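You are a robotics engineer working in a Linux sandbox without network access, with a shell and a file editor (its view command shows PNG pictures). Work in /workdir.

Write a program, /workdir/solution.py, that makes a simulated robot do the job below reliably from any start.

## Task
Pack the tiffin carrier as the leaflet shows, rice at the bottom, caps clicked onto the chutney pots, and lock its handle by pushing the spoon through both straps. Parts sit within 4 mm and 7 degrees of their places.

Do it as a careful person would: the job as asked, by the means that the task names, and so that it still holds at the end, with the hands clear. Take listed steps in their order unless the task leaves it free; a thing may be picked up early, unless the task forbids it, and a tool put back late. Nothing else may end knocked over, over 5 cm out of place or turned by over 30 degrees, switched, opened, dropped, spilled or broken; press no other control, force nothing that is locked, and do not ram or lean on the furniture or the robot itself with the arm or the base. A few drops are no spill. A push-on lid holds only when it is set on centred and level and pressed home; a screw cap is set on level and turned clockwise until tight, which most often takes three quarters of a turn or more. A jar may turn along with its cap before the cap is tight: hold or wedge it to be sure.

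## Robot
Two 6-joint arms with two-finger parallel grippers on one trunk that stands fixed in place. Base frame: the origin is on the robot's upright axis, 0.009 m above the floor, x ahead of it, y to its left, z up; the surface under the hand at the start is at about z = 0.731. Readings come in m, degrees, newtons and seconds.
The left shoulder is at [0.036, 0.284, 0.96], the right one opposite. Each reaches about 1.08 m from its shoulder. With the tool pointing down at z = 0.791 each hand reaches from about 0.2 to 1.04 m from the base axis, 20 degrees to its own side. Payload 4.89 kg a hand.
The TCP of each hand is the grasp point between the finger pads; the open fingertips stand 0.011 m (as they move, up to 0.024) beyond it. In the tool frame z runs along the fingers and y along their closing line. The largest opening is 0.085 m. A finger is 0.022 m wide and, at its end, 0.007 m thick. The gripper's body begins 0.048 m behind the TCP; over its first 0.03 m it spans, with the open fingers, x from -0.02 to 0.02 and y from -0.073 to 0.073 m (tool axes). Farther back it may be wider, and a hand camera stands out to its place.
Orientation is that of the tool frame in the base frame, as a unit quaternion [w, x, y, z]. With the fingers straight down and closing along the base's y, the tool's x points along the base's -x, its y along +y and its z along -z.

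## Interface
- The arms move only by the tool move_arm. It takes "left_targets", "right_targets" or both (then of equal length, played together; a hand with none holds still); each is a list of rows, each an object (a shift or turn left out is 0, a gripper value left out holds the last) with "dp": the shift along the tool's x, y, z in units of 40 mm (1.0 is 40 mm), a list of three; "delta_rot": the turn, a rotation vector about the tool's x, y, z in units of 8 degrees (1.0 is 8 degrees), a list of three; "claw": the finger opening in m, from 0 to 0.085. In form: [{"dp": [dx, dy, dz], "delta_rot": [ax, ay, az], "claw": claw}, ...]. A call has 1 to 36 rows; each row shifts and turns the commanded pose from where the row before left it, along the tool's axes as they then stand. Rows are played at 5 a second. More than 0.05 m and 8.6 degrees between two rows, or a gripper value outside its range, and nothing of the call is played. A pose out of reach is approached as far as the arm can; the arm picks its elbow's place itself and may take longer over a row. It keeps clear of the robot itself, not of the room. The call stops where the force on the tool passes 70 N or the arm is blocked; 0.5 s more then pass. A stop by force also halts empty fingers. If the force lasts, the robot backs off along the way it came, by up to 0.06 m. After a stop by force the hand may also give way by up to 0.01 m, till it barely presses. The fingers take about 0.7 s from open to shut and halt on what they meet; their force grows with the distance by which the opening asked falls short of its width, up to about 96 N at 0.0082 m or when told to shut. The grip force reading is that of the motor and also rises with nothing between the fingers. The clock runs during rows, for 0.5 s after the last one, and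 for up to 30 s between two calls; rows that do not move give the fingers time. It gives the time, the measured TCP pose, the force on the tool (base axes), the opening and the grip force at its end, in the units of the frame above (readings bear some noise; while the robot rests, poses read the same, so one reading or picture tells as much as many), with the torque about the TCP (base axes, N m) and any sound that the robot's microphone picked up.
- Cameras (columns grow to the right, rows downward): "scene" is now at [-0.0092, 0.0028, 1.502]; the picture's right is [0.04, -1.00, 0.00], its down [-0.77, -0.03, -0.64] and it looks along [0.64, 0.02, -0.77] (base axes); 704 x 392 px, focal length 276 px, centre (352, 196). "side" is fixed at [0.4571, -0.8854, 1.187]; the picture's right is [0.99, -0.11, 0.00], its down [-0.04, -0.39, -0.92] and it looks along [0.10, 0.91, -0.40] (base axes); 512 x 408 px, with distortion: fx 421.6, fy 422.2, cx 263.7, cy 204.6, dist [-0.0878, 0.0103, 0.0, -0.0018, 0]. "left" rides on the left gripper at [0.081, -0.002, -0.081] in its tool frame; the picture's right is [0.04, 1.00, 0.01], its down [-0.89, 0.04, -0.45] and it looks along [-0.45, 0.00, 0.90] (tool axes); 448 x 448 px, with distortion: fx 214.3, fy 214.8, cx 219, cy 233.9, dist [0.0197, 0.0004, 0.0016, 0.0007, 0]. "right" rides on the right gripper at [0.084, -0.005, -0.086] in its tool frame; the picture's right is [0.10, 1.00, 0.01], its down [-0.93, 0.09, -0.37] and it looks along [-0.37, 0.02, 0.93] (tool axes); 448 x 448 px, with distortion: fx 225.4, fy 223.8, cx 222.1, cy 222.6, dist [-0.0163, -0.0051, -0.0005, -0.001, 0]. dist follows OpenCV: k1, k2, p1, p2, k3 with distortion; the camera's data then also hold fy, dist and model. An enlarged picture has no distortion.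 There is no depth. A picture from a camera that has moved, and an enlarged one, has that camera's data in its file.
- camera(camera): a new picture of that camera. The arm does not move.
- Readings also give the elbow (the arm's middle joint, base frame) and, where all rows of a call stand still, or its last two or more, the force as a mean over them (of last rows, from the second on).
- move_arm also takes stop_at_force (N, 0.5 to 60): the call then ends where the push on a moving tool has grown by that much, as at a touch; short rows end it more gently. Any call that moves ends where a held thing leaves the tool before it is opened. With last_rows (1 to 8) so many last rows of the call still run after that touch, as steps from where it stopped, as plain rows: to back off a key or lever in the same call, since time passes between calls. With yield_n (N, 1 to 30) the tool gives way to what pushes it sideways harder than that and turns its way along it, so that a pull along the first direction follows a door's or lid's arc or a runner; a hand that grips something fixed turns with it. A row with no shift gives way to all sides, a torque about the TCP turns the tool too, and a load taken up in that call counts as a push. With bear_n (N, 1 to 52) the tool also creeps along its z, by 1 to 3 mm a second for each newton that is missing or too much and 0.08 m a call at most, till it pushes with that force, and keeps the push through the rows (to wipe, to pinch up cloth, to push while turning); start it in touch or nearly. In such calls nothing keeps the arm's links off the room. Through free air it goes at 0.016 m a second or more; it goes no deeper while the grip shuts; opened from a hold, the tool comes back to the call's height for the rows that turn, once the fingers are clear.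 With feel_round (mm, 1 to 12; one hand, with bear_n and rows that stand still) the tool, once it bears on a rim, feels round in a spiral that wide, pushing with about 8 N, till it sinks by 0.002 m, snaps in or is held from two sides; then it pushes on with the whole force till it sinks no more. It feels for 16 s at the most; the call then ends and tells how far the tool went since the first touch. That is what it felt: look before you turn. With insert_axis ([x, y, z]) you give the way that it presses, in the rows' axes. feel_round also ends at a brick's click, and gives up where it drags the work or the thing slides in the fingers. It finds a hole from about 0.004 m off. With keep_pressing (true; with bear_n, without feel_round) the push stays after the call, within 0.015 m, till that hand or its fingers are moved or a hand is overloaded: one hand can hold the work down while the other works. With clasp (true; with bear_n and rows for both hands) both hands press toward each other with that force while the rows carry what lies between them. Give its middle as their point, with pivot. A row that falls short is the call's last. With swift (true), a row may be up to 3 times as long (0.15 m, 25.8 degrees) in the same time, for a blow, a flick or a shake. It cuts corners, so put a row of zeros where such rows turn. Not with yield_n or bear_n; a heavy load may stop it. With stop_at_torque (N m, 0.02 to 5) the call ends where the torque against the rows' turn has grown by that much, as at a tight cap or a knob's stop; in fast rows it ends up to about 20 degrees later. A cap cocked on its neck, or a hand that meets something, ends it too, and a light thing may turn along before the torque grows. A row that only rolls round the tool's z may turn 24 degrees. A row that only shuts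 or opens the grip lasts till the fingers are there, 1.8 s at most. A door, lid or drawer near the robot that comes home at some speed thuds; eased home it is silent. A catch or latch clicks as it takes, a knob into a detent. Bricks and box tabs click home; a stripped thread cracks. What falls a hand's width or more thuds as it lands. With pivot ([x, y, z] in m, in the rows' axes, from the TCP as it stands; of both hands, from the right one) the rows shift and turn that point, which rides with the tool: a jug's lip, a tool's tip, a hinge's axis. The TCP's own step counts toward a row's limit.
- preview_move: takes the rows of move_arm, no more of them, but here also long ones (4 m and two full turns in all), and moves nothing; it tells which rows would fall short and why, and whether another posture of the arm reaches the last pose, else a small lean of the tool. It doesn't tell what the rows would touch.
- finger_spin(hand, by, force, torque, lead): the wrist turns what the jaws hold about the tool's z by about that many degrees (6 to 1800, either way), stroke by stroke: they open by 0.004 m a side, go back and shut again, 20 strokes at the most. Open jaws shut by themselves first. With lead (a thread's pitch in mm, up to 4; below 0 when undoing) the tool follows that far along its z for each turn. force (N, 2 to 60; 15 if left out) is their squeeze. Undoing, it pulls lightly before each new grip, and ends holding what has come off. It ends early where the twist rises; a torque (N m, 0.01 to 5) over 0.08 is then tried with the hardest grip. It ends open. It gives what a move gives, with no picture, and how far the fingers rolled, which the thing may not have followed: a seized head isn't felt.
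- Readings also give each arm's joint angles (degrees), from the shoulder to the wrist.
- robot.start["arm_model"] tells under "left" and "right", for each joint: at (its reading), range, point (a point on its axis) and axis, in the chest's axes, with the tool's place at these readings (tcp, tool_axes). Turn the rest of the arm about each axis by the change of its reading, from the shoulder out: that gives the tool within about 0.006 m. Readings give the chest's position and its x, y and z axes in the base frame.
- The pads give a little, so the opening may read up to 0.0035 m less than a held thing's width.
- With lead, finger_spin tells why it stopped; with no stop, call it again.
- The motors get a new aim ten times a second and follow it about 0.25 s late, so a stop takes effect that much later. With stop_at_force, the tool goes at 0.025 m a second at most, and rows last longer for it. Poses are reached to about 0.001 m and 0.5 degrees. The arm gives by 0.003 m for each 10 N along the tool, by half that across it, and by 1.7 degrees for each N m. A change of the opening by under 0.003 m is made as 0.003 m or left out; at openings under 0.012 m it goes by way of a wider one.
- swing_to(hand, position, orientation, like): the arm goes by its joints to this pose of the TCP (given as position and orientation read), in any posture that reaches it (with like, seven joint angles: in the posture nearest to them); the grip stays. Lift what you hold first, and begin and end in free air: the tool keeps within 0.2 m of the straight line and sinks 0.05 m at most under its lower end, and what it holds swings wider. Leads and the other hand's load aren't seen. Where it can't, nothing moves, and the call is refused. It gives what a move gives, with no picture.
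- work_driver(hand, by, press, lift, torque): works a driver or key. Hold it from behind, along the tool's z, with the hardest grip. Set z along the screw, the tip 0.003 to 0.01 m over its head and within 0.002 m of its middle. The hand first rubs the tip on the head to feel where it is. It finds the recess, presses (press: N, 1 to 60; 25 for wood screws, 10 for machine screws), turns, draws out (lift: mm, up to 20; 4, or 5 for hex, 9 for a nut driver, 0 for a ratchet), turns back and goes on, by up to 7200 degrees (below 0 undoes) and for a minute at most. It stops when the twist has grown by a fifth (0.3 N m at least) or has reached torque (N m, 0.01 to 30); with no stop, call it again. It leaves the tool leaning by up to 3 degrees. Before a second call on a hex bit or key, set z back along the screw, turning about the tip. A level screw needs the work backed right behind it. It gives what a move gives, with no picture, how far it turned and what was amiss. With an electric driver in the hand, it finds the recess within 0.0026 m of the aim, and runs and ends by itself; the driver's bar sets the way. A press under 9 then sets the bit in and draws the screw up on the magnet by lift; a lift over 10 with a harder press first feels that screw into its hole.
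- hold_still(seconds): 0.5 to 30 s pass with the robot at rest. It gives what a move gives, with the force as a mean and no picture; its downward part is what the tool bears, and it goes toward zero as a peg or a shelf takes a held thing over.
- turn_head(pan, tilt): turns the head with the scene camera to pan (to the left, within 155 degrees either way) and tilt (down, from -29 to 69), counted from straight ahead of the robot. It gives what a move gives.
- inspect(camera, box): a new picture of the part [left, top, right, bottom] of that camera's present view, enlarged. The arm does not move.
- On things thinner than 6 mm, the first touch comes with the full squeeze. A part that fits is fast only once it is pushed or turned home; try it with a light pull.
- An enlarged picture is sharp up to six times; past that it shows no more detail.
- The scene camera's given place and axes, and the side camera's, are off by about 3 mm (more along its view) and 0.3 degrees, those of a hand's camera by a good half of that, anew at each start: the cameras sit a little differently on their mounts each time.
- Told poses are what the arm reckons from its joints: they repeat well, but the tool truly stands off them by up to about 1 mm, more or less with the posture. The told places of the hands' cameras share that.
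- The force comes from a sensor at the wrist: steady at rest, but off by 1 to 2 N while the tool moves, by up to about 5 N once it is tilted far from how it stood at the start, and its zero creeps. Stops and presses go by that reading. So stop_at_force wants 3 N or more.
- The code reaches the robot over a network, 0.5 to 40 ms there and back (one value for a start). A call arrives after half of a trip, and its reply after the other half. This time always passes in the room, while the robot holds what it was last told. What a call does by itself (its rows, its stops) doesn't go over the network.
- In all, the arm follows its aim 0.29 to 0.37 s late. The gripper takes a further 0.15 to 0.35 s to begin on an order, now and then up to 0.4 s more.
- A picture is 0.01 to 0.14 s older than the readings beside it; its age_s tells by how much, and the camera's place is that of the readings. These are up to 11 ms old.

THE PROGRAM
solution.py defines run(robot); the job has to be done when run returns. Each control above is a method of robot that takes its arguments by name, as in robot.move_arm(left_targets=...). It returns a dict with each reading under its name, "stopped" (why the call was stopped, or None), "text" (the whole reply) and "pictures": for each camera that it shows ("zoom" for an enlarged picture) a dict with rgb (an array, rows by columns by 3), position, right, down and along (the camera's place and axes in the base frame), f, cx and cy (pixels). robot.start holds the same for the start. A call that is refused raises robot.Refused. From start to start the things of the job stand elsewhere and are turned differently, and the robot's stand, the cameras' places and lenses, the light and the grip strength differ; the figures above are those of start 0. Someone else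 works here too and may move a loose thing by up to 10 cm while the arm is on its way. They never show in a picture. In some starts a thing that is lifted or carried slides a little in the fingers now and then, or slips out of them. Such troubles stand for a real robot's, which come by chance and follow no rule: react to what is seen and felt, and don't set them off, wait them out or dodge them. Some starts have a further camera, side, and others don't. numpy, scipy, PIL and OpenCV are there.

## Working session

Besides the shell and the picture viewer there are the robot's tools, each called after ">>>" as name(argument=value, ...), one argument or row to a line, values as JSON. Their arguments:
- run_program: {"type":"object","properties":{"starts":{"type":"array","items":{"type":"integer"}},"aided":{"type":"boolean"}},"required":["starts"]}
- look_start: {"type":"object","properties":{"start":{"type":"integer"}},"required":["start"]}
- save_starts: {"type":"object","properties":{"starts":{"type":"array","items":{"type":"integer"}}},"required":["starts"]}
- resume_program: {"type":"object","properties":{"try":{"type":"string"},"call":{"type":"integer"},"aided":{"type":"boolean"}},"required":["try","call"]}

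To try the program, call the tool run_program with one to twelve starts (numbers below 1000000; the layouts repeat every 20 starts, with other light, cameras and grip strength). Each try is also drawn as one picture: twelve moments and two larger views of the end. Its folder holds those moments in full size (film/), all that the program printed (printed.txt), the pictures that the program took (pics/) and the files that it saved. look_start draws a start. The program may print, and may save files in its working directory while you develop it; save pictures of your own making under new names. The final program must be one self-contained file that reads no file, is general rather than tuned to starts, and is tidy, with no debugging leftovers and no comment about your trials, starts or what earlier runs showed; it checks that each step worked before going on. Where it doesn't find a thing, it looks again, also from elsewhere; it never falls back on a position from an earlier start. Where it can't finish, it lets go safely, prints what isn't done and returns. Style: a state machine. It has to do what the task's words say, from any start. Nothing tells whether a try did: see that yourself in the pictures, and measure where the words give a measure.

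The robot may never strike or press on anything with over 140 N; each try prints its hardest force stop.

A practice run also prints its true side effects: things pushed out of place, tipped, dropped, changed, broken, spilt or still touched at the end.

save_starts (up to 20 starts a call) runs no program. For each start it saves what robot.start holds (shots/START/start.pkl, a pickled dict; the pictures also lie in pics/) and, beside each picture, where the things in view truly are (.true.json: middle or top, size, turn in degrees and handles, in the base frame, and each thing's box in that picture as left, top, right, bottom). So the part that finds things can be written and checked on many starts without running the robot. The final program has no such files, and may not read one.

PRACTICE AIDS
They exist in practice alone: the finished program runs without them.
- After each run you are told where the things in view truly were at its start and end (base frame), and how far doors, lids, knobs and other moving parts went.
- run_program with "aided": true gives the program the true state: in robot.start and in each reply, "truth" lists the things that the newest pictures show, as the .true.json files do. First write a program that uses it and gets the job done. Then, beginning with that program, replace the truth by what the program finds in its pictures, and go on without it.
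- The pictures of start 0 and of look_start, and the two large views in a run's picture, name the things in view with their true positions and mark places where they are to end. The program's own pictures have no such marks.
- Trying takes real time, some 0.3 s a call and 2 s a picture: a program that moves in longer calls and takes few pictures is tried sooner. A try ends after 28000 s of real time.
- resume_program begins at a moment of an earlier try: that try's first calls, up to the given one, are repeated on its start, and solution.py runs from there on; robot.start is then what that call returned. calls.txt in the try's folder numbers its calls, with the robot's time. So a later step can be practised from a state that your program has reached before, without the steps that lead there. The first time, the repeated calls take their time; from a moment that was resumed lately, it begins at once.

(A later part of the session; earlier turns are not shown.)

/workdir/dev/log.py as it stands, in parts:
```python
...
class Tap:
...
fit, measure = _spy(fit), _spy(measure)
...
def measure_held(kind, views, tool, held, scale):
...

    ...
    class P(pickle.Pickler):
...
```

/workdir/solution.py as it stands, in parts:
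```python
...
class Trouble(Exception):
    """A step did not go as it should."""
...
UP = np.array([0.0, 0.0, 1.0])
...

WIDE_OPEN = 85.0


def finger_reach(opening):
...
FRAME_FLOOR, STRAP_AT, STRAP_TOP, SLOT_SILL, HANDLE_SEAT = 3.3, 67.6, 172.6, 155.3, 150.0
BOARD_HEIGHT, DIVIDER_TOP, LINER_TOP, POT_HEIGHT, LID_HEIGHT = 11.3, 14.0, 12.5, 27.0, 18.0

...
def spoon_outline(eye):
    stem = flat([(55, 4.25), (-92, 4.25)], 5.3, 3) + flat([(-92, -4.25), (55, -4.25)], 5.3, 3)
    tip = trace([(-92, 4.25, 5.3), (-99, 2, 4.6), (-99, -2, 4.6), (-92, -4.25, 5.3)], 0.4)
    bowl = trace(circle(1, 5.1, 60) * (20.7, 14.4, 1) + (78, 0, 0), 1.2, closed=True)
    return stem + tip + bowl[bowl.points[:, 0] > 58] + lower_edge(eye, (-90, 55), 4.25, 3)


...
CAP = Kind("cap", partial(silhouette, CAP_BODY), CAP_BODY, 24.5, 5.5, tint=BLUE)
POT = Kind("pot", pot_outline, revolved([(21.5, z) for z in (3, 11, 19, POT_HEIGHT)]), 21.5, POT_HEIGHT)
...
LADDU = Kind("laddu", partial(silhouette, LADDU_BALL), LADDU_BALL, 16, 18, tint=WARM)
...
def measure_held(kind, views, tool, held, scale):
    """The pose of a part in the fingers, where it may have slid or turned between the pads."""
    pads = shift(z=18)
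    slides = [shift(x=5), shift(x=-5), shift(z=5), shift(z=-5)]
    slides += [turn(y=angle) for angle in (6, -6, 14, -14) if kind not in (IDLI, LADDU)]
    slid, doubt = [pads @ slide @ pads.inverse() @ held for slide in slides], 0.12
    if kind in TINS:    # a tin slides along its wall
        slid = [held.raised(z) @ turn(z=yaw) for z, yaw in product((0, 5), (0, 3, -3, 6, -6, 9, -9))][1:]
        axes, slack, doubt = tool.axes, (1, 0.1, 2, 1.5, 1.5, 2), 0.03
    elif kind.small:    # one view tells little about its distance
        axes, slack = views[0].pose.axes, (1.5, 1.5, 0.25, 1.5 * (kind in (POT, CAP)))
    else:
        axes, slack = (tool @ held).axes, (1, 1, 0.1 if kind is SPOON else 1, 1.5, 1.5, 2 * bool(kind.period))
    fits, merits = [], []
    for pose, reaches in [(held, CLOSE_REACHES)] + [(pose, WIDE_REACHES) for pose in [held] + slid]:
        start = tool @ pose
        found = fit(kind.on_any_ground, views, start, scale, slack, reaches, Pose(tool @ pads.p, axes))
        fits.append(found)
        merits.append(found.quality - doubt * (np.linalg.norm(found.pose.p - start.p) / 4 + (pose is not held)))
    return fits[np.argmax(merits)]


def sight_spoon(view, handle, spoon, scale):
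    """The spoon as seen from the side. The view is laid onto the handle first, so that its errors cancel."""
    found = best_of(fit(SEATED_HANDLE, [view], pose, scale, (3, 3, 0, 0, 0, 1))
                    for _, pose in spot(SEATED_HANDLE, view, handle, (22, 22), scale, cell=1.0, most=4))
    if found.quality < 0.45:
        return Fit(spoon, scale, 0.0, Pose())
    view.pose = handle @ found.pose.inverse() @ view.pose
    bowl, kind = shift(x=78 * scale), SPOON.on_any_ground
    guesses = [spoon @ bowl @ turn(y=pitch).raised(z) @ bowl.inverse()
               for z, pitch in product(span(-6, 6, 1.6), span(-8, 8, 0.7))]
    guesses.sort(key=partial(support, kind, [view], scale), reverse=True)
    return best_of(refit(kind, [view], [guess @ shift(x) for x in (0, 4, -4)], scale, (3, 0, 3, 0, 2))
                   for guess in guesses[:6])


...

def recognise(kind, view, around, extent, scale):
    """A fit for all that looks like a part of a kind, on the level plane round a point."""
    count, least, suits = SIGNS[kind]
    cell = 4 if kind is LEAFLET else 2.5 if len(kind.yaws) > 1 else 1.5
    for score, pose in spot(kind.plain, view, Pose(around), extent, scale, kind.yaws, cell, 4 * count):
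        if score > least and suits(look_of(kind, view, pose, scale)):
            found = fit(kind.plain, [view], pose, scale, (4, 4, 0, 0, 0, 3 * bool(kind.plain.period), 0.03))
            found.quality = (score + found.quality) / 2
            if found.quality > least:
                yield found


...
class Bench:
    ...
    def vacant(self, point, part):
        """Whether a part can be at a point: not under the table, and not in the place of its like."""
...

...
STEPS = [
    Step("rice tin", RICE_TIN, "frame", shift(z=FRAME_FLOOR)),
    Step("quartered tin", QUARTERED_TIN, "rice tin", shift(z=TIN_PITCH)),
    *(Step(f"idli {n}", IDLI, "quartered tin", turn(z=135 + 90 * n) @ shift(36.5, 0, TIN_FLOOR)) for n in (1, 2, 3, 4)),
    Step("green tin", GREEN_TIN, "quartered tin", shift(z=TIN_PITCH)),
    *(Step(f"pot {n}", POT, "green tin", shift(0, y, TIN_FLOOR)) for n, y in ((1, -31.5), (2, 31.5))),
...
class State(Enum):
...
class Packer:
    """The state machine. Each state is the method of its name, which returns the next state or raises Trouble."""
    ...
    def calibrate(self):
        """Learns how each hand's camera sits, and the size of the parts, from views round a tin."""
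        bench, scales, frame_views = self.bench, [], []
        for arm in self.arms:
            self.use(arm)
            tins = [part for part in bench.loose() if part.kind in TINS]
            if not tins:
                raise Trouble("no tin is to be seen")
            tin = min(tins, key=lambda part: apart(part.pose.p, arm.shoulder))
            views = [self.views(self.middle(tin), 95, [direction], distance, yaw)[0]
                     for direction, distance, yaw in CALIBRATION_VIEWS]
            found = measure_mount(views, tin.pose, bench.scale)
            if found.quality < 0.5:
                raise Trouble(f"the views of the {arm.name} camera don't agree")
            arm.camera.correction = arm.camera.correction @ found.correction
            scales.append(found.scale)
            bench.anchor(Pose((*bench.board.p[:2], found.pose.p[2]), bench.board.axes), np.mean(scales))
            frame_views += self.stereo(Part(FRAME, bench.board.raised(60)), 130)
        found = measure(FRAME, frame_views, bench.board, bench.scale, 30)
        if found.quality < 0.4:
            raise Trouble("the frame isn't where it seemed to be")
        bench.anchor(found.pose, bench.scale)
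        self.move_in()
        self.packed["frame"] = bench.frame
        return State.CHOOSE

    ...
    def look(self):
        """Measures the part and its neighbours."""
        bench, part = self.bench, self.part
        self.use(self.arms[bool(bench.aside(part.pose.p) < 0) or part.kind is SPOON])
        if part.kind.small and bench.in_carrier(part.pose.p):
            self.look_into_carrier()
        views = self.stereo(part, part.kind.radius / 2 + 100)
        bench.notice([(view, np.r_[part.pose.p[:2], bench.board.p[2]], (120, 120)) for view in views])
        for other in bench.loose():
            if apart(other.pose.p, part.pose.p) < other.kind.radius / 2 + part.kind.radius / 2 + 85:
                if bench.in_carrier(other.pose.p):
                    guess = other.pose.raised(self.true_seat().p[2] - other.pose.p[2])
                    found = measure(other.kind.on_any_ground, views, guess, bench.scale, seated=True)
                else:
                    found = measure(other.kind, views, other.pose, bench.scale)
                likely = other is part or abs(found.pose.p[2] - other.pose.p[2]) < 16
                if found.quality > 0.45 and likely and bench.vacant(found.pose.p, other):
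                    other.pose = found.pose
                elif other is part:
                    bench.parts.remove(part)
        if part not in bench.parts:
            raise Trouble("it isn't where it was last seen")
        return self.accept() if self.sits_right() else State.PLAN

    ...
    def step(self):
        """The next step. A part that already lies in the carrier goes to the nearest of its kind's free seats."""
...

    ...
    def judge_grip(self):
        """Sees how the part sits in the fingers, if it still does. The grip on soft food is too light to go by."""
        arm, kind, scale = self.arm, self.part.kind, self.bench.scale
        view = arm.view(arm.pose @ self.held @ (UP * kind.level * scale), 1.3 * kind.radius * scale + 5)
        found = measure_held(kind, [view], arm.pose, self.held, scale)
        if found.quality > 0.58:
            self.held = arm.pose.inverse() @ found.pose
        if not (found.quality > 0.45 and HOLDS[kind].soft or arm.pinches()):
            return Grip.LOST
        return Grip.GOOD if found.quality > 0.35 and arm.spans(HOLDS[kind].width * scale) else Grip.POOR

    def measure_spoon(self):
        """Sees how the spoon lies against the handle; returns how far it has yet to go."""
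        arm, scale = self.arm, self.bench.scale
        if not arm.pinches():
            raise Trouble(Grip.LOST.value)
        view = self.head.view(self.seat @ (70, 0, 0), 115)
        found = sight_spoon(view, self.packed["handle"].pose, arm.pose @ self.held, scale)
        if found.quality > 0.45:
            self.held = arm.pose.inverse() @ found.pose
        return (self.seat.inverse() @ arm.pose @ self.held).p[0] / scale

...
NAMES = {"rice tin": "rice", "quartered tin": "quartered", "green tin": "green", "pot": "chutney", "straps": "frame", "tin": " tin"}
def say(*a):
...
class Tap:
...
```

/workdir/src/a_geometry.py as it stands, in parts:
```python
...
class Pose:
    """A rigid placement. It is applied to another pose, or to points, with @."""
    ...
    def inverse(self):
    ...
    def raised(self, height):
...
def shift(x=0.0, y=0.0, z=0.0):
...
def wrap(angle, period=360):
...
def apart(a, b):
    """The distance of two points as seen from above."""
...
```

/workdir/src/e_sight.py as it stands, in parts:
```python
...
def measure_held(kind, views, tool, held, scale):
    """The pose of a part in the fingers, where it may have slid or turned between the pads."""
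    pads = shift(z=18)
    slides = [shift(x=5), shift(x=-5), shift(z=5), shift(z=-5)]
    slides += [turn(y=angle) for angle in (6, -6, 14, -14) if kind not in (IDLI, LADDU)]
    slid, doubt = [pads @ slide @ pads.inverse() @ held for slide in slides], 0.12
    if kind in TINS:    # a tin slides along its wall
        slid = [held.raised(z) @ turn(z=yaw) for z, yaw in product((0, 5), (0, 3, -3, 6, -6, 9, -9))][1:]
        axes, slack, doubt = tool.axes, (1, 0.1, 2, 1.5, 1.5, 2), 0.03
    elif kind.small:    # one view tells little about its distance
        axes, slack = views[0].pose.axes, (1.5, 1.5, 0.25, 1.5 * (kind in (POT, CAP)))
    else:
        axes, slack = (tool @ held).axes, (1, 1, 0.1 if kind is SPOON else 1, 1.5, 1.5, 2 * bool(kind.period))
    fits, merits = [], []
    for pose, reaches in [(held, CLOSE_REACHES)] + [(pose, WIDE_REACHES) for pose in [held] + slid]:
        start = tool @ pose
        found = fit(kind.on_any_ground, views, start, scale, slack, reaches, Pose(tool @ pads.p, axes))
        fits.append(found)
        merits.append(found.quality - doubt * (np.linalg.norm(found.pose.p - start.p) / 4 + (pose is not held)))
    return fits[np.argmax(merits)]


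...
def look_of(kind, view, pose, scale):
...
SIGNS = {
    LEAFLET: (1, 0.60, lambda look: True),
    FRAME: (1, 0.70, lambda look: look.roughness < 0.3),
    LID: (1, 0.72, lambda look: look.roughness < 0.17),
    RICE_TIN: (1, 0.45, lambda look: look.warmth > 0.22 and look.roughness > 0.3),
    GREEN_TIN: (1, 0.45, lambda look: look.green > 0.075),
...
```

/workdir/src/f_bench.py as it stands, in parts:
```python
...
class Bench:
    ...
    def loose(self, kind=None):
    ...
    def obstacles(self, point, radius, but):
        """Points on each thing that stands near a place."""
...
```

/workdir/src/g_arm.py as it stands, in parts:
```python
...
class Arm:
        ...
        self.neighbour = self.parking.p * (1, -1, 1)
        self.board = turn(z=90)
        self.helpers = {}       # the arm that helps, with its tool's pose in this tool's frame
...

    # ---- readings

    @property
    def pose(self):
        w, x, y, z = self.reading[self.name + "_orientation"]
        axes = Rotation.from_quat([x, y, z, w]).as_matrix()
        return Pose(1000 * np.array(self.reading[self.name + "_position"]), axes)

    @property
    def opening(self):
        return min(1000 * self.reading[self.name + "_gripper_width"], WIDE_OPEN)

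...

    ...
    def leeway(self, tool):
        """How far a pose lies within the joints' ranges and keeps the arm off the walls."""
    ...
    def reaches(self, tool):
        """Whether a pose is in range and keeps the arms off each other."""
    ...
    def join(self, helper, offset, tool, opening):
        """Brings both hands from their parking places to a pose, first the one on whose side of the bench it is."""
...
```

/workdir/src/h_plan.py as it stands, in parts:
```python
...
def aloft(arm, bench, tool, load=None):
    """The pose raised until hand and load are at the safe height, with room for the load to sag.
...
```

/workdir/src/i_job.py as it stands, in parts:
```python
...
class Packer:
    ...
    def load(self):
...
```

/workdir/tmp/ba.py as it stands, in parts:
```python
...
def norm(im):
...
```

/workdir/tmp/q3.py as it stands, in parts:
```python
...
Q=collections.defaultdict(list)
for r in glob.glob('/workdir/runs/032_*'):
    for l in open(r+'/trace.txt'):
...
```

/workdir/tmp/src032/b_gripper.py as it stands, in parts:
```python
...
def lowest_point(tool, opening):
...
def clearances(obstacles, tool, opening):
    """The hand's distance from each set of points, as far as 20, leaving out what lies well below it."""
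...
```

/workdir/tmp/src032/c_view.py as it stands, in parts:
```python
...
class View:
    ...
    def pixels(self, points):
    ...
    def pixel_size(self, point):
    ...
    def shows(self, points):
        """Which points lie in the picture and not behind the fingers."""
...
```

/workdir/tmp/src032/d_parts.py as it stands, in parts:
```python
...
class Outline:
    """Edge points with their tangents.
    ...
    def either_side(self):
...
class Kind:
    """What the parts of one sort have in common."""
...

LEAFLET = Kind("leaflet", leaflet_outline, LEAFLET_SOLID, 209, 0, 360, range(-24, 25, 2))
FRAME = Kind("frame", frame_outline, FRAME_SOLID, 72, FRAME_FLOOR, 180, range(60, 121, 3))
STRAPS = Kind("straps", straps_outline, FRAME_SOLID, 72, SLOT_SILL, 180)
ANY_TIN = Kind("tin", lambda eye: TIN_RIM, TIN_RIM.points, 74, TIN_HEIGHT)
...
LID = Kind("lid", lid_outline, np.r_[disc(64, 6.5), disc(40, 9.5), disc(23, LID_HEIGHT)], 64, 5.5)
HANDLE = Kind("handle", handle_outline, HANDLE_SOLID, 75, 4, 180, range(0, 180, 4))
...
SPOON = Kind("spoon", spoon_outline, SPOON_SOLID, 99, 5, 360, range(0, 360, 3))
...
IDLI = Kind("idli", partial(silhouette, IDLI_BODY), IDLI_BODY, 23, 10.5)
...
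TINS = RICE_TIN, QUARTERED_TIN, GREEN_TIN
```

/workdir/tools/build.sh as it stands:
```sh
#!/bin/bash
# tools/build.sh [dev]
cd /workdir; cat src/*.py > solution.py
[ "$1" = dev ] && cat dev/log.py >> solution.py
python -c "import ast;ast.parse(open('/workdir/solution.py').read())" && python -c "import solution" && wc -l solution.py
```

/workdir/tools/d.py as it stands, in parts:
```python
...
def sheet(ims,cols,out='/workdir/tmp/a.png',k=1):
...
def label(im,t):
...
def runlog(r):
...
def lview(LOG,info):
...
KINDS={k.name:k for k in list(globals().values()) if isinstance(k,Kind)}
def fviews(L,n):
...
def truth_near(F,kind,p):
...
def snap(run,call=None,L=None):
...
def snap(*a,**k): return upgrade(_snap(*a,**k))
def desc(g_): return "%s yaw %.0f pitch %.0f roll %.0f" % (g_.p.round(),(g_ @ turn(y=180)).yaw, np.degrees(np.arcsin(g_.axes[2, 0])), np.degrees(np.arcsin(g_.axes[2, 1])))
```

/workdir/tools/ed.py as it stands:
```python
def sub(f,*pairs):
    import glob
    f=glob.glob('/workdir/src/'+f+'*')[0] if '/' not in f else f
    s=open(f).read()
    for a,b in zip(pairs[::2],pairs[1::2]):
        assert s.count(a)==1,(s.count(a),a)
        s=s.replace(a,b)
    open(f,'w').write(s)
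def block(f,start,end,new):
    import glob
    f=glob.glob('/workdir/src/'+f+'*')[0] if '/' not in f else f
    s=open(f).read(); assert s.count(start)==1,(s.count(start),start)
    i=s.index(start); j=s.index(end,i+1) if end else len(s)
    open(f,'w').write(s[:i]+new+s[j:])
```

```bash
cd /workdir && cat tools/slips.py; python tools/slips.py '0[23][2478]*' 2>&1 | cut -c1-200 | head -40; ls runs/034_start68/film | head -20; ls runs/034_start68/pics | tail -3
```

```text
# python tools/slips.py RUNGLOB : losses of the load (time since closing, height, way) ; and landing shorts per kind
import sys,collections; sys.path.insert(0,'/workdir/tools')
from d import *
np.set_printoptions(precision=0)
for r in sorted(glob.glob('/workdir/runs/'+sys.argv[1]+'*')):
    try: L=pickle.load(open(r+'/log.pkl','rb')); L[1][0]['who']
    except Exception: continue
    takes={F['views'][0][0]:F['kind'] for F in L[1] if F['who']=='take'}; kind=None; t0=None
    for i,(n,kw,q) in enumerate(L[0]):
        kind=takes.get(i,kind)
        if n!='move_arm' or 'refused' in q: continue
        h='left' if 'left_targets' in kw else 'right'; row=kw[h+'_targets'][0]; p=1000*np.array(q[h+'_position'])
        if 'dp' not in row: t0,p0,b=q['time_s'],p,'bear_n' in kw
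        elif 'left the tool' in str(q['stopped']) and not b: print(r[14:],i,kind,'%.1fs'%(q['time_s']-t0),p-p0,q['text'].partition('heard:')[2][:12].strip())
024_start2 169 idli 8.0s [ -14. -303.  204.] thud, thud
024_start9 109 rice tin 106.0s [ 127. -272.  217.] thud
stoppe
027_start2 67 rice tin 2.6s [-0. -0. 45.] 
027_start2 119 quartered tin 4.4s [  0.   0. 138.] 
027_start9 319 pot 4.7s [  0.   1. 203.] thud
stoppe
028_start26 630 spoon 1.5s [-0.  0. 24.] 
028_start29 401 cap 8.2s [-20. 342. 223.] thud
stoppe
028_start43 343 pot 4.8s [ -0.   0. 191.] thud
stoppe
028_start43 615 spoon 2.5s [ 0. -0. 45.] 
028_start43 805 spoon 5.3s [ -0.  -1. 226.] thud
stoppe
032_start41 365 pot 1.1s [-0. -0. 15.] 
032_start41 405 pot 1.3s [ 0. -0. 18.] 
032_start62 605 spoon 4.4s [ -0.  -0. 156.] 
034_start60 365 pot 8.0s [  87. -310.  209.] thud
stoppe
034_start60 613 handle 1.9s [-0. -0. 35.] 
034_start68 551 lid 6.8s [ -5. 170. 207.] thud
stoppe
00_0s.png
01_51s.png
02_125s.png
03_207s.png
04_329s.png
05_519s.png
06_795s.png
07_982s.png
08_1213s.png
09_1495s.png
10_1943s.png
11_2313s.png
990_zoom.png
999_zoom.json
999_zoom.png
```

```bash
cd /workdir && cat tools/f.py && python tools/f.py 034_start80 90 91 94 96 && grep "measure_load .*tin" runs/034_start*/trace.txt runs/033*/trace.txt | awk '{for(i=1;i<=NF;i++) if($i=="yaw") y=$(i+1); if (y>1.5||y<-1.5) print}' | cut -d: -f1 | uniq -c
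```

```text
# python tools/f.py RUN n n n ...   overlay of fits -> tmp/a.png
import sys; sys.path.insert(0,'/workdir/tools')
from d import *
L=runlog(sys.argv[1]); ims=[]; k=1; cols=3
for a in sys.argv[2:]:
    if a[0]=='k': k=float(a[1:]); continue
    if a[0]=='c': cols=int(a[1:]); continue
    if '_' in a: L=runlog(a); continue
    if a[0]=='p':
        p=list(L[0][int(a[1:])][2]['pictures'].values())[0]; ims.append(label(cv2.resize(cv2.imdecode(p['rgb'],1)[...,::-1],None,fx=k,fy=k,interpolation=cv2.INTER_CUBIC),a)); continue
    kind,vs,g,p,s=fviews(L,int(a))
    for v in vs: ims.append(label(draw(v,kind,p,s,k),'#%s %s q%.2f'%(a,L[1][int(a)]['who'],L[1][int(a)]['quality'])))
sheet(ims,cols)
      1 runs/034_start60/trace.txt
      2 runs/034_start61/trace.txt
      1 runs/034_start66/trace.txt
     32 runs/034_start80/trace.txt
      1 runs/034_start84/trace.txt
      1 runs/033_start27/trace.txt
      1 runs/033_start29/trace.txt
      2 runs/033_start42/trace.txt
```

View /workdir/tmp/a.png

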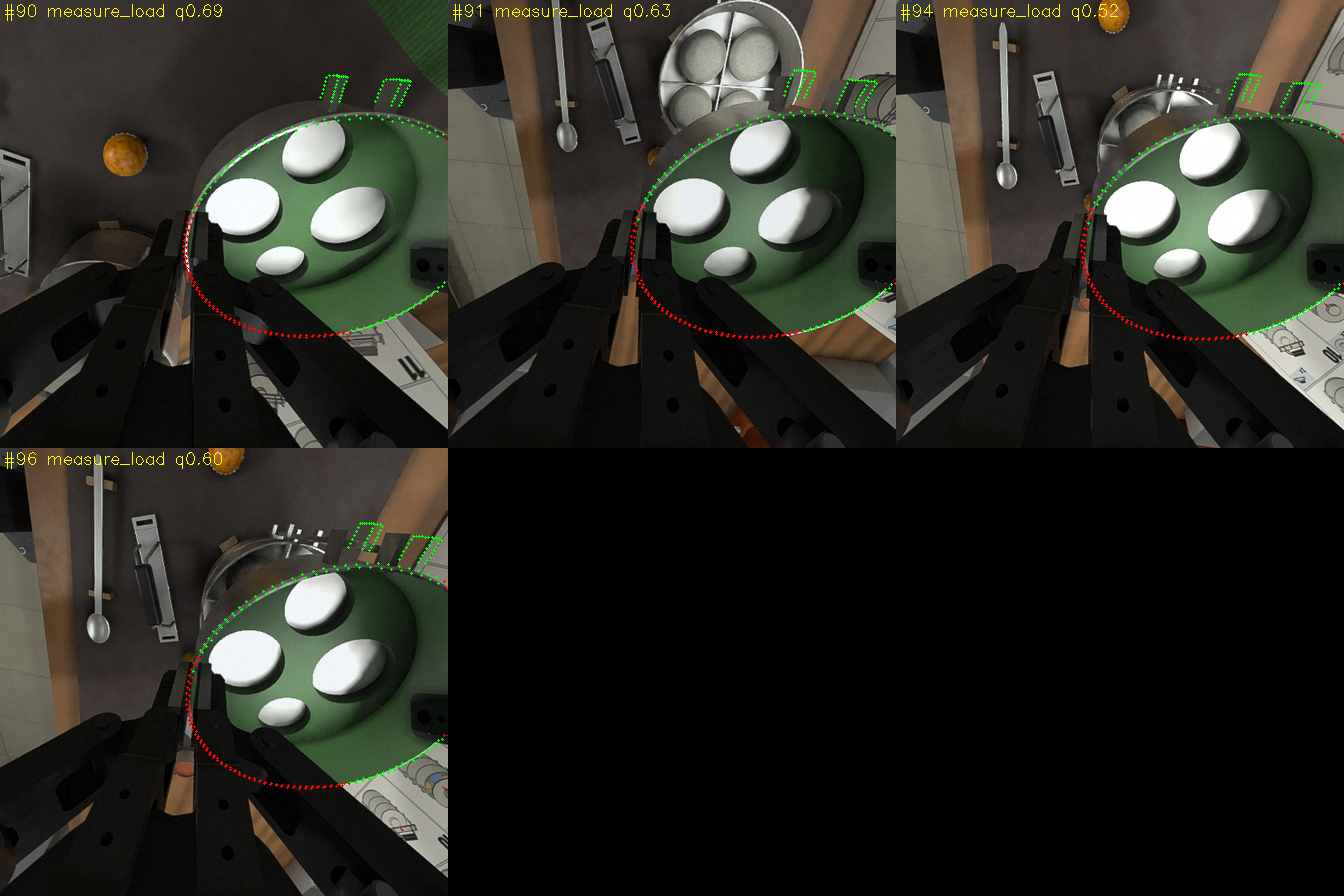

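```bash
cd /workdir && cat > tmp/y1.py <<'E'
import sys; sys.path.insert(0,'/workdir/tools')
from d import *
import collections
for r in sorted(glob.glob('/workdir/runs/03[34]_*')+glob.glob('/workdir/runs/032_*')):
    L=pickle.load(open(r+'/log.pkl','rb')); out=[]; first=None
    for F in L[1]:
        if F['who']=='take': first=None
        if F['who']!='measure_load' or 'tin' not in F['kind']: continue
        K=KINDS[F['kind']]; tool=Pose(*F['views'][0][2]); g=Pose(*F['guess']); p=Pose(*F['pose'])
        i=F['views'][0][0]; two=sum('targets' in k for k in L[0][i-1][1])
        if first is None: first=tool.inverse()@g; out.append('| %s%d'%(F['kind'][0],two)); n=0
        t=truth_near(F,K,p); n+=1
        if t and n<4: out.append('%.0f/%.0f'%(wrap(t['yaw']-(tool@first).yaw,180),wrap(p.yaw-(tool@first).yaw,180)))
    print(r[-11:],' '.join(out).replace('-0','0'))
E
python tmp/y1.py
```

```text
032_start40 | r1 -1/-1 -1/-1 -1/-1 | q1 0/0 7/7 7/7 | g1 0/0 -7/-7 -6/-7
032_start41 | r1 0/0 -1/0 0/0 | q1 0/1 0/0 0/0 | g1 0/0 1/0 0/0
032_start42 | r1 1/0 0/7
032_start45 | r1 1/0 0/0 0/0 | q1 1/0 1/1 1/1 | g1 -1/0 0/0 -1/0
032_start46 | r1 1/0 1/0 1/0 | q1 0/0 0/0 0/0 | g1 0/1 0/0 0/0
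032_start47 | r1 0/0 0/0 0/0 | q1 1/0 0/0 1/0 | g1 0/0 0/0 0/0
032_start48 | r1 0/0 0/0 0/0 | q1 -1/-1 0/-1 0/-1 | g1 0/1 0/1 0/1
032_start49 | r1 0/0 0/0 0/1 | q1 1/0 1/0 1/0 | g1 0/0 0/0 0/0
032_start62 | r1 1/0 0/0 0/0 | q1 -1/0 0/-1 0/0 | g1 -1/0 -3/-3 -4/-3
032_start63 | r1 0/0 0/0 0/0 | q1 0/-1 -3/-3 -3/-3 | g1 0/0 1/0 1/0
032_start64 | r1 0/0 0/0 1/0 | q1 0/0 0/0 1/0 | g1 -1/0 0/0 -1/0
032_start69 | r1 0/-1 0/-1 0/-1 | q1 -1/-1 0/-1 0/-1 | g1 1/0 0/0 0/0
033_start27 | r2 0/0 1/0 0/0 | q2 -2/-1 -3/-1 -1/0 | g2 2/2 1/2 1/2
033_start29 | r2 0/0 0/0 0/0 | q2 2/0 | q2 -1/-1 -1/0 0/0 | g2 -3/-2 -1/0 -1/1
033_start42 | r2 1/0 0/0 0/1 | q2 -2/0 -1/10 -1/-2 | g2 0/0 0/0 0/0
033_start46 | r2 1/0 1/0 1/0 | q2 2/2 | q2 2/2 | q2 3/2 | q2 0/-1 0/-1 -1/-1 | g2 0/0 0/0 -1/0
034_start60 | r2 0/0 -1/-1 -1/-2 | q2 -2/-3 -2/-2 -1/-2 | g2 2/2 3/2 2/5
034_start61 | r2 0/0 0/0 0/0 | q2 -1/0 0/2 0/1 | g2 0/0 1/5 0/0
034_start65 | r2 2/1 5/4 5/4 | q2 0/0 0/-1 0/-1 | g2 1/1 1/1 2/2
034_start66 | r2 0/0 0/1 -1/0 | q2 0/0 0/3 0/1 | g2 1/1 1/1 0/1
034_start67 | r2 0/0 0/0 0/0 | q2 0/0 0/0 0/0 | g2 0/0 0/1 0/0
034_start68 | r2 -1/0 0/-1 0/-1 | q2 1/0 0/0 1/1 | g2 1/2 1/2 2/1
034_start80 | r2 0/0 0/0 1/0 | q2 -1/-2 -2/-2 -1/-2 | g2 1/0 0/-5 0/-4
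034_start82 | r2 2/2 6/6 6/6 | q2 -1/-1 -2/-2 -2/-2 | g2 0/1 0/1 0/0
034_start83 | r2 1/0 0/0 0/0 | q1 1/0 0/0 0/0 | g2 0/0 -1/-1 -1/-1
034_start84 | r2 2/1 1/1 2/2 | q2 0/0 1/7 0/0 | g2 1/0 1/0 1/0
034_start86 | r2 -1/0 0/0 0/0 | q2 0/0 0/1 0/1 | g2 2/2 2/2 1/2
034_start89 | r2 0/0 0/0 0/0 | q1 0/-1 0/-1 0/-1 | g1 1/0 0/0 1/0
```

```bash
cd /workdir && cat > tmp/y2.py <<'E'
import sys; sys.path.insert(0,'/workdir/tools')
from d import *
chains=[]
for r in sorted(glob.glob('/workdir/runs/03[234]_*')+glob.glob('/workdir/runs/028_*')):
    if r.endswith('032_start42'): continue
    L=pickle.load(open(r+'/log.pkl','rb'))
    for n,F in enumerate(L[1]):
        if 'tin' not in F['kind']: continue
        if F['who']=='take': chains.append([])
        if F['who'] in('take','measure_load') and len(chains[-1])<6:
            t=truth_near(F,KINDS[F['kind']],Pose(*F['pose']))
            if t: chains[-1].append(dict(F,run=r[-11:],n=n,truth=t,pic={F['views'][0][0]:L[0][F['views'][0][0]]}))
pickle.dump([c for c in chains if len(c)>1],open('/workdir/tmp/tinchains.pkl','wb'))
print(len(chains))
E
python tmp/y2.py; cat > tmp/y3.py <<'E'
import sys; sys.path.insert(0,'/workdir/tools')
from d import *
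C=pickle.load(open('/workdir/tmp/tinchains.pkl','rb'))
def anylug(k):
    def o(eye):
        t=k.outline(eye); return Outline(t.points,t.tangents,t.sense*(apart(t.points,0)<64.5))
    return o
def anyall(k): return lambda eye:k.outline(eye).either_side()
def evalv(name,f):
    errs=[];bad=[]
    for c in C:
        held=None
        for F in c[1:]:
            K=KINDS[F['kind']]; tool=Pose(*F['views'][0][2]); v=lview(F['pic'],F['views'][0])
            held=held or tool.inverse()@Pose(*F['guess'])
            r=f(K,v,tool,held,F['scale'],c[0])
            if r.quality>0.58: held=tool.inverse()@r.pose
            e=wrap((tool@held).yaw-F['truth']['yaw'],180); errs.append(e)
            if abs(e)>2: bad.append('%s#%d %s %.0f'%(F['run'][1:3]+F['run'][-2:],F['n'],F['kind'][0],e))
    print(name,len(errs),'rms %.2f'%np.sqrt(np.mean(np.square(errs))),'med %.2f'%np.median(np.abs(errs)),bad,flush=True)
if __name__=='__main__':
    orig=Kind.on_any_ground
    evalv('as is',lambda K,v,t,h,s,c:measure_held(K,[v],t,h,s))
    for nm,g in (('anylug',anylug),('anyall',anyall)):
        Kind.on_any_ground=property(lambda k:replace(k,outline=g(k)))
        evalv(nm,lambda K,v,t,h,s,c:measure_held(K,[v],t,h,s))
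E
time python tmp/y3.py
```

```text
122
as is 364 rms 0.88 med 0.40 ['3327#25 q -2', '3480#91 g -5', '3480#94 g -5', '3480#95 g -8', '3480#96 g -8']
anylug 364 rms 0.66 med 0.39 ['3329#37 g -7']
anyall 364 rms 0.53 med 0.35 ['3329#36 g 4', '3329#40 g 2']
real	3m0.306s
user	2m58.187s
sys	0m0.736s
```

```bash
cd /workdir && cat > tmp/e.py <<'E'
import sys; sys.path.insert(0,'/workdir/tools')
from ed import *
block('d_','''    @property
    def on_any_ground(self):''','''

LEAFLET = Kind''','''    @property
    def light_or_dark(self):
        return replace(self, outline=lambda eye: self.outline(eye).either_side())

    @property
    def on_any_ground(self):
        """The kind as it is sought in front of steel or paper, where a pale part may be the darker one."""
        return self.light_or_dark if self in (IDLI, LID, HANDLE, SPOON) else self
''')
sub('e_','''    pads = shift(z=18)
''','''    pads, sought = shift(z=18), kind.light_or_dark if kind in TINS else kind.on_any_ground
''','''found = fit(kind.on_any_ground, views, start, scale, slack, reaches, Pose''','''found = fit(sought, views, start, scale, slack, reaches, Pose''')
E
python tmp/e.py; cat > tmp/y4.py <<'E'
import sys; sys.path.insert(0,'/workdir/tools')
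from d import *
import collections
S=collections.defaultdict(list)
for r in sorted(glob.glob('/workdir/runs/03[24]_*')+glob.glob('/workdir/runs/028_*')):
    L=pickle.load(open(r+'/log.pkl','rb'))
    for n,F in enumerate(L[1]):
        if F['who'] not in('check','look'): continue
        K,vs,g,p,s=fviews(L,n); t=truth_near(F,K,p)
        if F['quality']<.4 or not t: continue
        true=np.linalg.norm(1000*np.array(t['centre'])-p@(0,0,500*t['size'][2]))<9
        ls=[look_of(K,v,p,s) for v in vs]
        if not true: print('FALSE',r[-11:],n,F['who'],K.name,'%.2f'%F['quality'],[bool(SIGNS[K][2](l)) for l in ls],np.array([list(vars(l).values()) for l in ls]).mean(0))
        else: S[F['who'],K.name].append((sum(SIGNS[K][2](l) for l in ls),np.array([list(vars(l).values()) for l in ls]).mean(0)))
for k,v in sorted(S.items()):
    a=np.array([x[1] for x in v]); print(k,np.bincount([x[0] for x in v],minlength=3),a.min(0),a.max(0))
E
python tmp/y4.py
```

```text
FALSE 028_start23 153 look spoon 0.61 [True, True] [ 0.15 -0.06  1.04  1.96]
FALSE 028_start43 158 look spoon 0.51 [True, True] [ 0.11 -0.04  0.99  2.  ]
FALSE 028_start43 177 look handle 0.52 [True, True] [ 0.06 -0.02  1.29  1.11]
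FALSE 032_start63 153 look spoon 0.71 [True, True] [ 0.1  -0.02  1.05  2.19]
FALSE 034_start68 191 look lid 0.58 [False, False] [-0.15  0.09  1.22  1.15]
FALSE 034_start68 248 check handle 0.46 [True, True] [ 0.02 -0.01  1.18  2.13]
FALSE 034_start83 153 look spoon 0.42 [True, True] [ 0.05 -0.01  0.99  2.2 ]
('check', 'cap') [ 0  0 69] [-0.64 -0.33  1.18  0.03] [-0.26 -0.11  1.61  0.2 ]
('check', 'green tin') [ 0  0 35] [-0.06  0.11  1.2   0.85] [0.12 0.24 1.54 1.2 ]
('check', 'handle') [ 0  0 33] [-0.05 -0.04  1.27  0.94] [0.08 0.04 1.54 1.47]
('check', 'idli') [108  20  12] [-0.09 -0.06  0.94  0.08] [0.14 0.05 1.48 0.21]
('check', 'laddu') [ 0  0 68] [ 0.44 -0.34  1.12  0.15] [ 0.99 -0.15  1.47  0.3 ]
('check', 'lid') [ 0  0 33] [-0.04 -0.04  1.49  0.04] [0.07 0.04 1.93 0.14]
('check', 'pot') [ 0  0 70] [ 0.25 -0.46  1.05  0.22] [ 0.74 -0.2   1.51  0.42]
('check', 'quartered tin') [ 0  0 35] [-0.08 -0.04  1.39  0.39] [0.11 0.04 1.81 0.82]
('check', 'rice tin') [ 0  0 35] [ 0.37 -0.15  1.02  1.39] [0.62 0.   1.26 2.11]
('check', 'spoon') [ 0  0 32] [-0.03 -0.04  1.21  1.05] [0.08 0.04 1.41 1.61]
('look', 'cap') [  0   0 166] [-0.64 -0.31  1.07  0.03] [-0.24 -0.11  1.48  0.2 ]
('look', 'green tin') [ 0  1 49] [-0.1   0.07  1.13  0.63] [0.12 0.26 1.51 1.44]
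('look', 'handle') [ 0  0 79] [ 0.   -0.06  0.9   1.03] [0.16 0.03 1.28 2.  ]
('look', 'idli') [  0   1 190] [-0.08 -0.05  1.55  0.06] [0.14 0.05 2.13 0.22]
('look', 'laddu') [  0   0 129] [ 0.46 -0.35  1.1   0.1 ] [ 1.   -0.18  1.6   0.28]
('look', 'lid') [ 7 12 44] [-0.04 -0.04  1.24  0.04] [0.06 0.04 1.82 0.34]
('look', 'pot') [  0   0 121] [ 0.3  -0.48  1.12  0.21] [ 0.83 -0.23  1.43  0.47]
('look', 'quartered tin') [ 0  0 37] [-0.1  -0.05  1.3   0.43] [0.12 0.03 1.97 0.77]
('look', 'rice tin') [ 0  0 36] [ 0.38 -0.15  1.07  1.43] [ 0.63 -0.    1.35  2.55]
('look', 'spoon') [  0   0 108] [-0.01 -0.11  0.91  0.46] [0.18 0.02 1.24 2.57]
```

```bash
cd /workdir && awk '/LOOK spoon/{f=1} f{print}' runs/034_start68/trace.txt | grep -v -E "^ *[0-9]+     [lr] " | cut -c1-200 | awk 'NR<14 || NR>66 && NR<84'; cat > tmp/y5.py <<'E'
import sys; sys.path.insert(0,'/workdir/tools')
from d import *
L=runlog('034_start68'); P=snap('',990,L); b=P.bench; a=P.arm
print(desc(P.held.inverse()),P.part.home.p,P.part.home.tilt, b.board.p)
g=P.part.home@P.held.inverse(); print(desc(g),a.reaches(g),a.leeway(g),lowest_point(g,38))
t=aloft(a,b,g.raised(45),P.load); print(desc(t),a.reaches(t),a.leeway(t))
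print(clearances(b.obstacles(g.p,220,P.part),g,38.6),[ (p.kind.name,p.pose.p.round()) for p in b.loose()])
E
python tmp/y5.py
```

```text
 767 LOOK spoon right
 771   #249 remeasure spoon q 0.81 [415.9  96.6 766.6] d [-0.  -0.  -0.1] yaw -86.8 tilt 0.0  | err [-2.1  0.6 -0.4] yaw -0.8 tilt* 0
 771   #250 look spoon q 0.81 [415.9  96.6 766.6] d [-0.  -0.5 -0.2] yaw -86.8 tilt 0.0  | err [-2.1  0.6 -0.4] yaw -0.8 tilt* 0
 771 PLAN spoon 
 771     cost 0.29 [421.    6.4 783.2] yaw -87 pitch 52.0 roll 0.0 way [ 0.  0. 45.] cpu 0.1
 771 TAKE spoon right
 774   #251 take spoon q 0.87 [417.6  96.2 767.4] d [ 1.7 -0.4  0.8] yaw -86.4 tilt 0.0  | err [-0.4  0.2  0.4] yaw -0.4 tilt* 0
 780   #252 measure_load spoon q 0.85 [416.   96.6 811.9] d [0.1 0.2 0. ] yaw -86.7 tilt 0.1  | err [ 1.  -0.4  0.9] yaw 0.3 tilt* 0
 781 AIM spoon 
 786   #253 measure_load spoon q 0.87 [ 532.    28.6 1015.1] d [ 0.2  0.5 -0.2] yaw -87.0 tilt 0.2  | err [1.1 0.6 2.1] yaw -0.0 tilt* 0
 786   #254 remeasure seated handle q 0.48 [602.8 111.3 909.7] d [-1.4  0.9  0. ] yaw 93.1 tilt 0.0  
 786     cost 0.14 [608.4   2.7 930.7] yaw -87 pitch 52.4 roll -0.0 way [   9.  -168.3    0. ] cpu 0.3
 786 THREAD spoon 
 813   #302 remeasure spoon q 0.67 [610.8 -63.6 915. ] d [-0.   0.3 -0.7] yaw -86.0 tilt 0.1  | err [ 1.8 -1.6 13. ] yaw -0.0 tilt* 0
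 813   #303 measure_spoon spoon q 0.68 [610.8 -63.6 915. ] d [-0.   0.3 -0.2] yaw -86.0 tilt 0.1  | err [ 1.8 -1.6 13. ] yaw -0.0 tilt* 0
 813       rel tip [-73.4   3.    5. ] neck [-230.4    0.5    5.3]
 817   #304 remeasure spoon q 0.67 [612.1 -63.5 914.2] d [ 0.  -0.   0.3] yaw -86.5 tilt 0.9  | err [ 1.1 -1.5 13.2] yaw -0.5 tilt* 1
 817   #305 remeasure spoon q 0.70 [612.2 -64.9 914.2] d [ 0.1 -1.5  0.8] yaw -86.5 tilt 0.8  | err [ 1.2 -3.  13.2] yaw -0.5 tilt* 1
 817   #306 remeasure spoon q 0.67 [612.1 -63.5 914.2] d [ 0.  -0.  -0.3] yaw -86.5 tilt 0.9  | err [ 1.1 -1.5 13.2] yaw -0.5 tilt* 1
 817   #307 remeasure spoon q 0.70 [612.2 -65.  914.2] d [ 0.1 -1.5 -0.1] yaw -86.5 tilt 0.8  | err [ 1.2 -3.  13.2] yaw -0.5 tilt* 1
 817   #308 remeasure spoon q 0.50 [612.1 -63.9 911.3] d [ 0.  -0.3  0.2] yaw -86.4 tilt 3.8  | err [ 1.1 -1.7 10.3] yaw -0.4 tilt* 1
 817   #309 remeasure spoon q 0.71 [612.2 -64.9 914.2] d [ 0.1 -1.5  1.4] yaw -86.5 tilt 0.8  | err [ 1.2 -3.  13.2] yaw -0.5 tilt* 1
 817   #310 measure_spoon spoon q 0.71 [612.2 -64.9 914.2] d [ 0.1 -1.5 -0.2] yaw -86.5 tilt 0.8  | err [ 1.2 -3.  13.2] yaw -0.5 tilt* 1
 817       rel tip [-74.8   0.9   5.7] neck [-231.8   -0.4    3.6]
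 821   #311 remeasure spoon q 0.69 [611.2 -64.9 914.9] d [ 0.  -0.2  0.5] yaw -86.4 tilt 1.0  | err [ 1.2 -2.9 12.9] yaw -0.4 tilt* 1
 821   #312 remeasure spoon q 0.69 [611.2 -64.9 914.8] d [ 0.  -0.1  1. ] yaw -86.4 tilt 1.0  | err [ 1.2 -2.9 12.8] yaw -0.4 tilt* 1
 821   #313 remeasure spoon q 0.67 [611.1 -63.5 914.9] d [-0.1  1.3 -0. ] yaw -86.4 tilt 1.1  | err [ 1.1 -1.5 12.9] yaw -0.4 tilt* 1
 821   #314 remeasure spoon q 0.69 [611.2 -64.9 914.9] d [ 0.  -0.2 -0.4] yaw -86.4 tilt 1.0  | err [ 1.2 -3.  12.9] yaw -0.4 tilt* 1
 821   #315 remeasure spoon q 0.69 [611.2 -64.9 914.9] d [ 0.  -0.2  0.1] yaw -86.4 tilt 1.0  | err [ 1.2 -3.  12.9] yaw -0.4 tilt* 1
 821   #316 remeasure spoon q 0.67 [611.1 -63.5 914.9] d [-0.1  1.3 -0.6] yaw -86.4 tilt 1.1  | err [ 1.1 -1.5 12.9] yaw -0.4 tilt* 1
[242.  -7.  35.] yaw 2 pitch 64 roll -2 [417.62  96.2  767.43] 0.0 [604.29 111.63 757.41]
[ 425. -145.  803.] yaw -84 pitch 64 roll -2 False -107.78869359864507 769.9913097426709
[ 425. -145. 1189.] yaw -75 pitch nan roll -1 False -135.39694659141196
[20.] [('spoon', array([418.,  96., 767.]))]/workdir/tools/d.py:84: RuntimeWarning: invalid value encountered in arcsin
  def desc(g_): return "%s yaw %.0f pitch %.0f roll %.0f" % (g_.p.round(),(g_ @ turn(y=180)).yaw, np.degrees(np.arcsin(g_.axes[2, 0])), np.degrees(np.arcsin(g_.axes[2, 1])))
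```

```bash
cd /workdir && cat > tmp/z1.py <<'E'
import sys; sys.path.insert(0,'/workdir/tools')
from d import *
def crops(run,name,first,last,n,half):
    L=runlog(run); out=[]
    for i in range(first,min(last,len(L[0]))):
        q=L[0][i][2]
        if 'zoom' not in q.get('pictures',{}): continue
        for t in q.get('truth') or []:
            if name in t['name'] and t['size'][0]<.26:
                v=lview(L[0],(i,((0,0,0),np.eye(3)),None,None)); c=1000*np.array(t['centre']); u=v.pixels(c); ps=v.pixel_size(c)
                if v.shows(c[None])[0]: out.append((ps+np.abs(u-224).max()/300,i,v,u,ps,t))
    out.sort(key=lambda x:x[0]); ims=[]
    for _,i,v,u,ps,t in out[:n]:
        k=200/(half/ps); M=np.array([[k,0,200-k*u[0]],[0,k,200-k*u[1]]])
        ims.append(label(cv2.warpAffine(v.rgb,M,(400,400),flags=cv2.INTER_CUBIC),'%s %d t%s'%(name,i,t['tilt']))); print(run,i,{k:t[k] for k in ('centre','size','tilt','yaw')})
    return ims
if __name__=='__main__':
  sheet(crops('034_start68','lid',556,999,3,90)+crops('032_start42','handle',76,999,2,100)+crops('032_start62','spoon',607,999,1,110),3)
E
python tmp/z1.py
```

```text
034_start68 560 {'centre': [0.688, -0.098, 0.765], 'size': [0.128, 0.128, 0.018], 'tilt': 180, 'yaw': 120.0}
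034_start68 978 {'centre': [0.688, -0.098, 0.765], 'size': [0.128, 0.128, 0.018], 'tilt': 180, 'yaw': 120.0}
034_start68 888 {'centre': [0.688, -0.098, 0.765], 'size': [0.128, 0.128, 0.018], 'tilt': 180, 'yaw': 120.0}
032_start42 185 {'centre': [0.444, -0.025, 0.758], 'size': [0.147, 0.027, 0.055], 'tilt': 89, 'yaw': 91.0}
032_start42 218 {'centre': [0.444, -0.025, 0.758], 'size': [0.147, 0.027, 0.055], 'tilt': 89, 'yaw': 91.0}
032_start62 614 {'centre': [0.463, -0.053, 0.748], 'size': [0.198, 0.029, 0.006], 'tilt': 180, 'yaw': -94.0}
```

View /workdir/tmp/a.png

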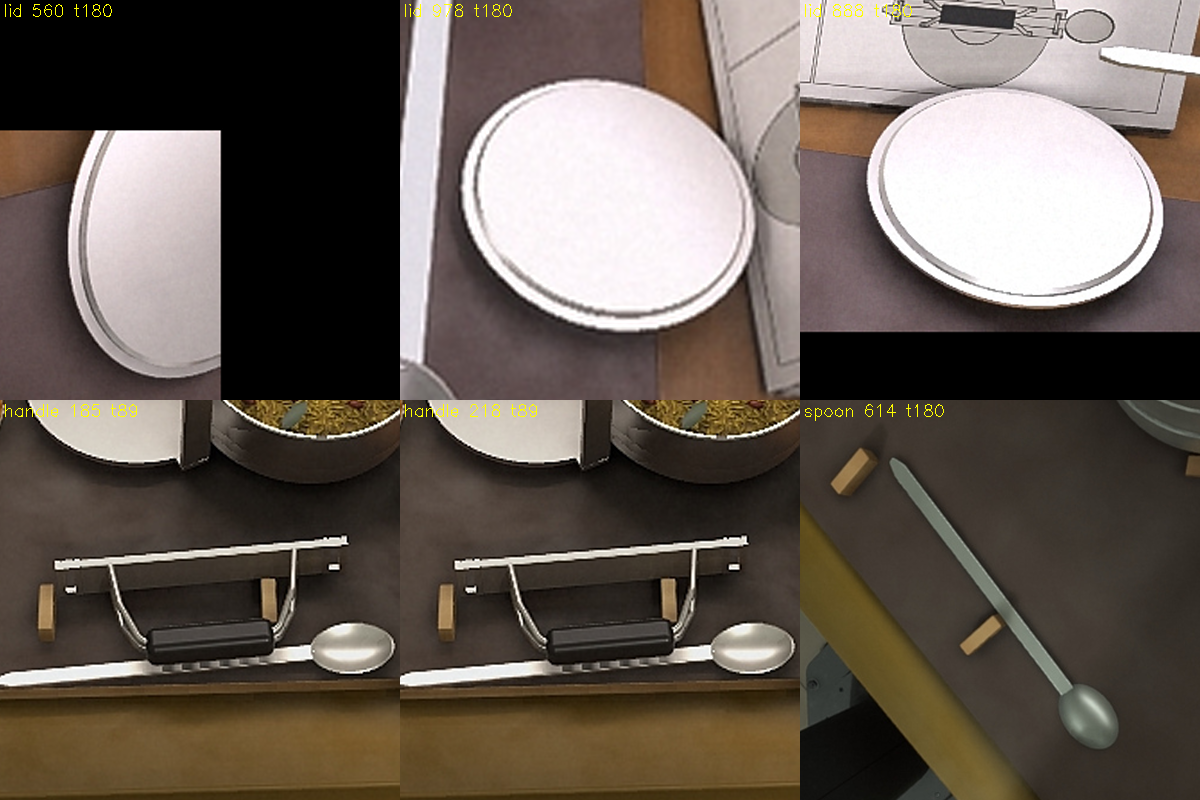

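```bash
cd /workdir && cat > tmp/e.py <<'E'
import sys; sys.path.insert(0,'/workdir/tools')
from ed import *
sub('e_','''def recognise(''','''def mistaken(kind, views, found):
    """Whether an open tin was taken for the lid, whose outline it has."""
    return kind is LID and all(look_of(LID, view, found.pose, found.scale).roughness > 0.5 for view in views)


def recognise(''')
sub('i_','''                if found.quality > 0.45 and likely and bench.vacant(found.pose.p, other):
''','''                likely = likely and bench.vacant(found.pose.p, other) and not mistaken(other.kind, views, found)
                if found.quality > 0.45 and likely:
''','''        if found.quality < 0.4:
            raise Trouble("it isn't to be seen in its place")''','''        if found.quality < 0.4 or mistaken(part.kind, views, found):
            raise Trouble("it isn't to be seen in its place")''',
'''        if found.quality > 0.45:
            self.held = arm.pose.inverse() @ found.pose
        return (self.seat''','''        held = arm.pose.inverse() @ found.pose
        if found.quality > 0.45 and np.linalg.norm(held @ (BOWL_AT * scale, 0, 0) - PADS.p) < 20:
            self.held = held
        return (self.seat''')
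sub('b_','WIDE_OPEN = 85.0\n','WIDE_OPEN = 85.0\nPADS = shift(z=18)      # about where the pads touch what they hold\n')
sub('e_','''    pads, sought = shift(z=18), kind.light_or_dark''','''    sought = kind.light_or_dark''','[pads @ slide @ pads.inverse() @ held','[PADS @ slide @ PADS.inverse() @ held','tool @ pads.p','tool @ PADS.p','shift(x=78 * scale)','shift(x=BOWL_AT * scale)')
sub('d_','LID_HEIGHT = 11.3, 14.0, 12.5, 27.0, 18.0','LID_HEIGHT, BOWL_AT = 11.3, 14.0, 12.5, 27.0, 18.0, 78.0','+ (78, 0, 0)','+ (BOWL_AT, 0, 0)')
E
python tmp/e.py; cat > dev/fall.py <<'E'


# ---- experiment: the wrapper lets each hard part fall once, somewhere on its way
STEPS[:] = [s for s in STEPS if s.kind not in (IDLI, LADDU)]
FALL = dict(done=set(), left=None, packer=None, rng=None, claw=0)
_ga = Tap.__getattr__
def _falling(self, name):
    call = _ga(self, name)
    if name != "move_arm": return call
    def move(**kw):
        P = FALL["packer"]; key = [k for k in kw if "targets" in k][0]; rows = kw[key]
        if "claw" in rows[0]: FALL["claw"] = rows[0]["claw"]
        if P and P.held and P.part.kind in (POT, CAP, LID, HANDLE, SPOON) and P.step.name not in FALL["done"] and len(kw) == 1 and "dp" in rows[0]:
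            FALL["rng"] = FALL["rng"] or np.random.default_rng(int(self.start["pictures"]["scene"]["rgb"].sum()))
            if FALL["left"] is None: FALL["left"] = int(FALL["rng"].integers(0, 16))
            k = FALL["left"]; FALL["left"] -= len(rows)
            if k < len(rows):
                FALL["left"] = None; FALL["done"].add(P.step.name)
                rows = [dict(r) for r in (rows + [{}] * 4)[:k + 4]][:36]; rows[k]["claw"] = (P.arm.opening + 5) / 1000
                call(**{key: rows})
                reply = dict(call(**{key: [{}, {}, {}, {"claw": FALL["claw"]}, {}]}), stopped="the held thing left the tool")
                t = [t for t in _ga(self, "camera")(camera="scene")["truth"] if NAMES.get(P.part.kind.name, P.part.kind.name) in t["name"] and t["size"][0] < .26]
                say("FELL", P.step.name, "from", 1000 * np.array(reply[key[:-7] + "position"]) - P.part.pose.p, "to", [((P.bench.board.inverse() @ (1000 * np.array(x["centre"]))).round().tolist(), x["tilt"]) for x in t])
                return reply
        return call(**kw)
    return move
Tap.__getattr__ = _falling
_choose = Packer.choose
def _choose_on(self):
    FALL["packer"] = self
    if self.step and self.troubles >= 5:
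        say("GAVE UP", self.step.name)
        if self.step.kind in (HANDLE, SPOON): return State.FINISH
        if self.step.kind is POT: STEPS[:] = [s for s in STEPS if s.base != self.step.name]
        if self.step.kind is LID: STEPS[-2].seat = shift(z=HANDLE_SEAT - 13.7); del STEPS[-1]
        STEPS.remove(self.step); self.troubles = 0
    return _choose(self)
Packer.choose = _choose_on
print = lambda *a: None
E
tools/build.sh dev && cat dev/fall.py >> solution.py && python -c "import solution"
```

```text
1998 solution.py
```

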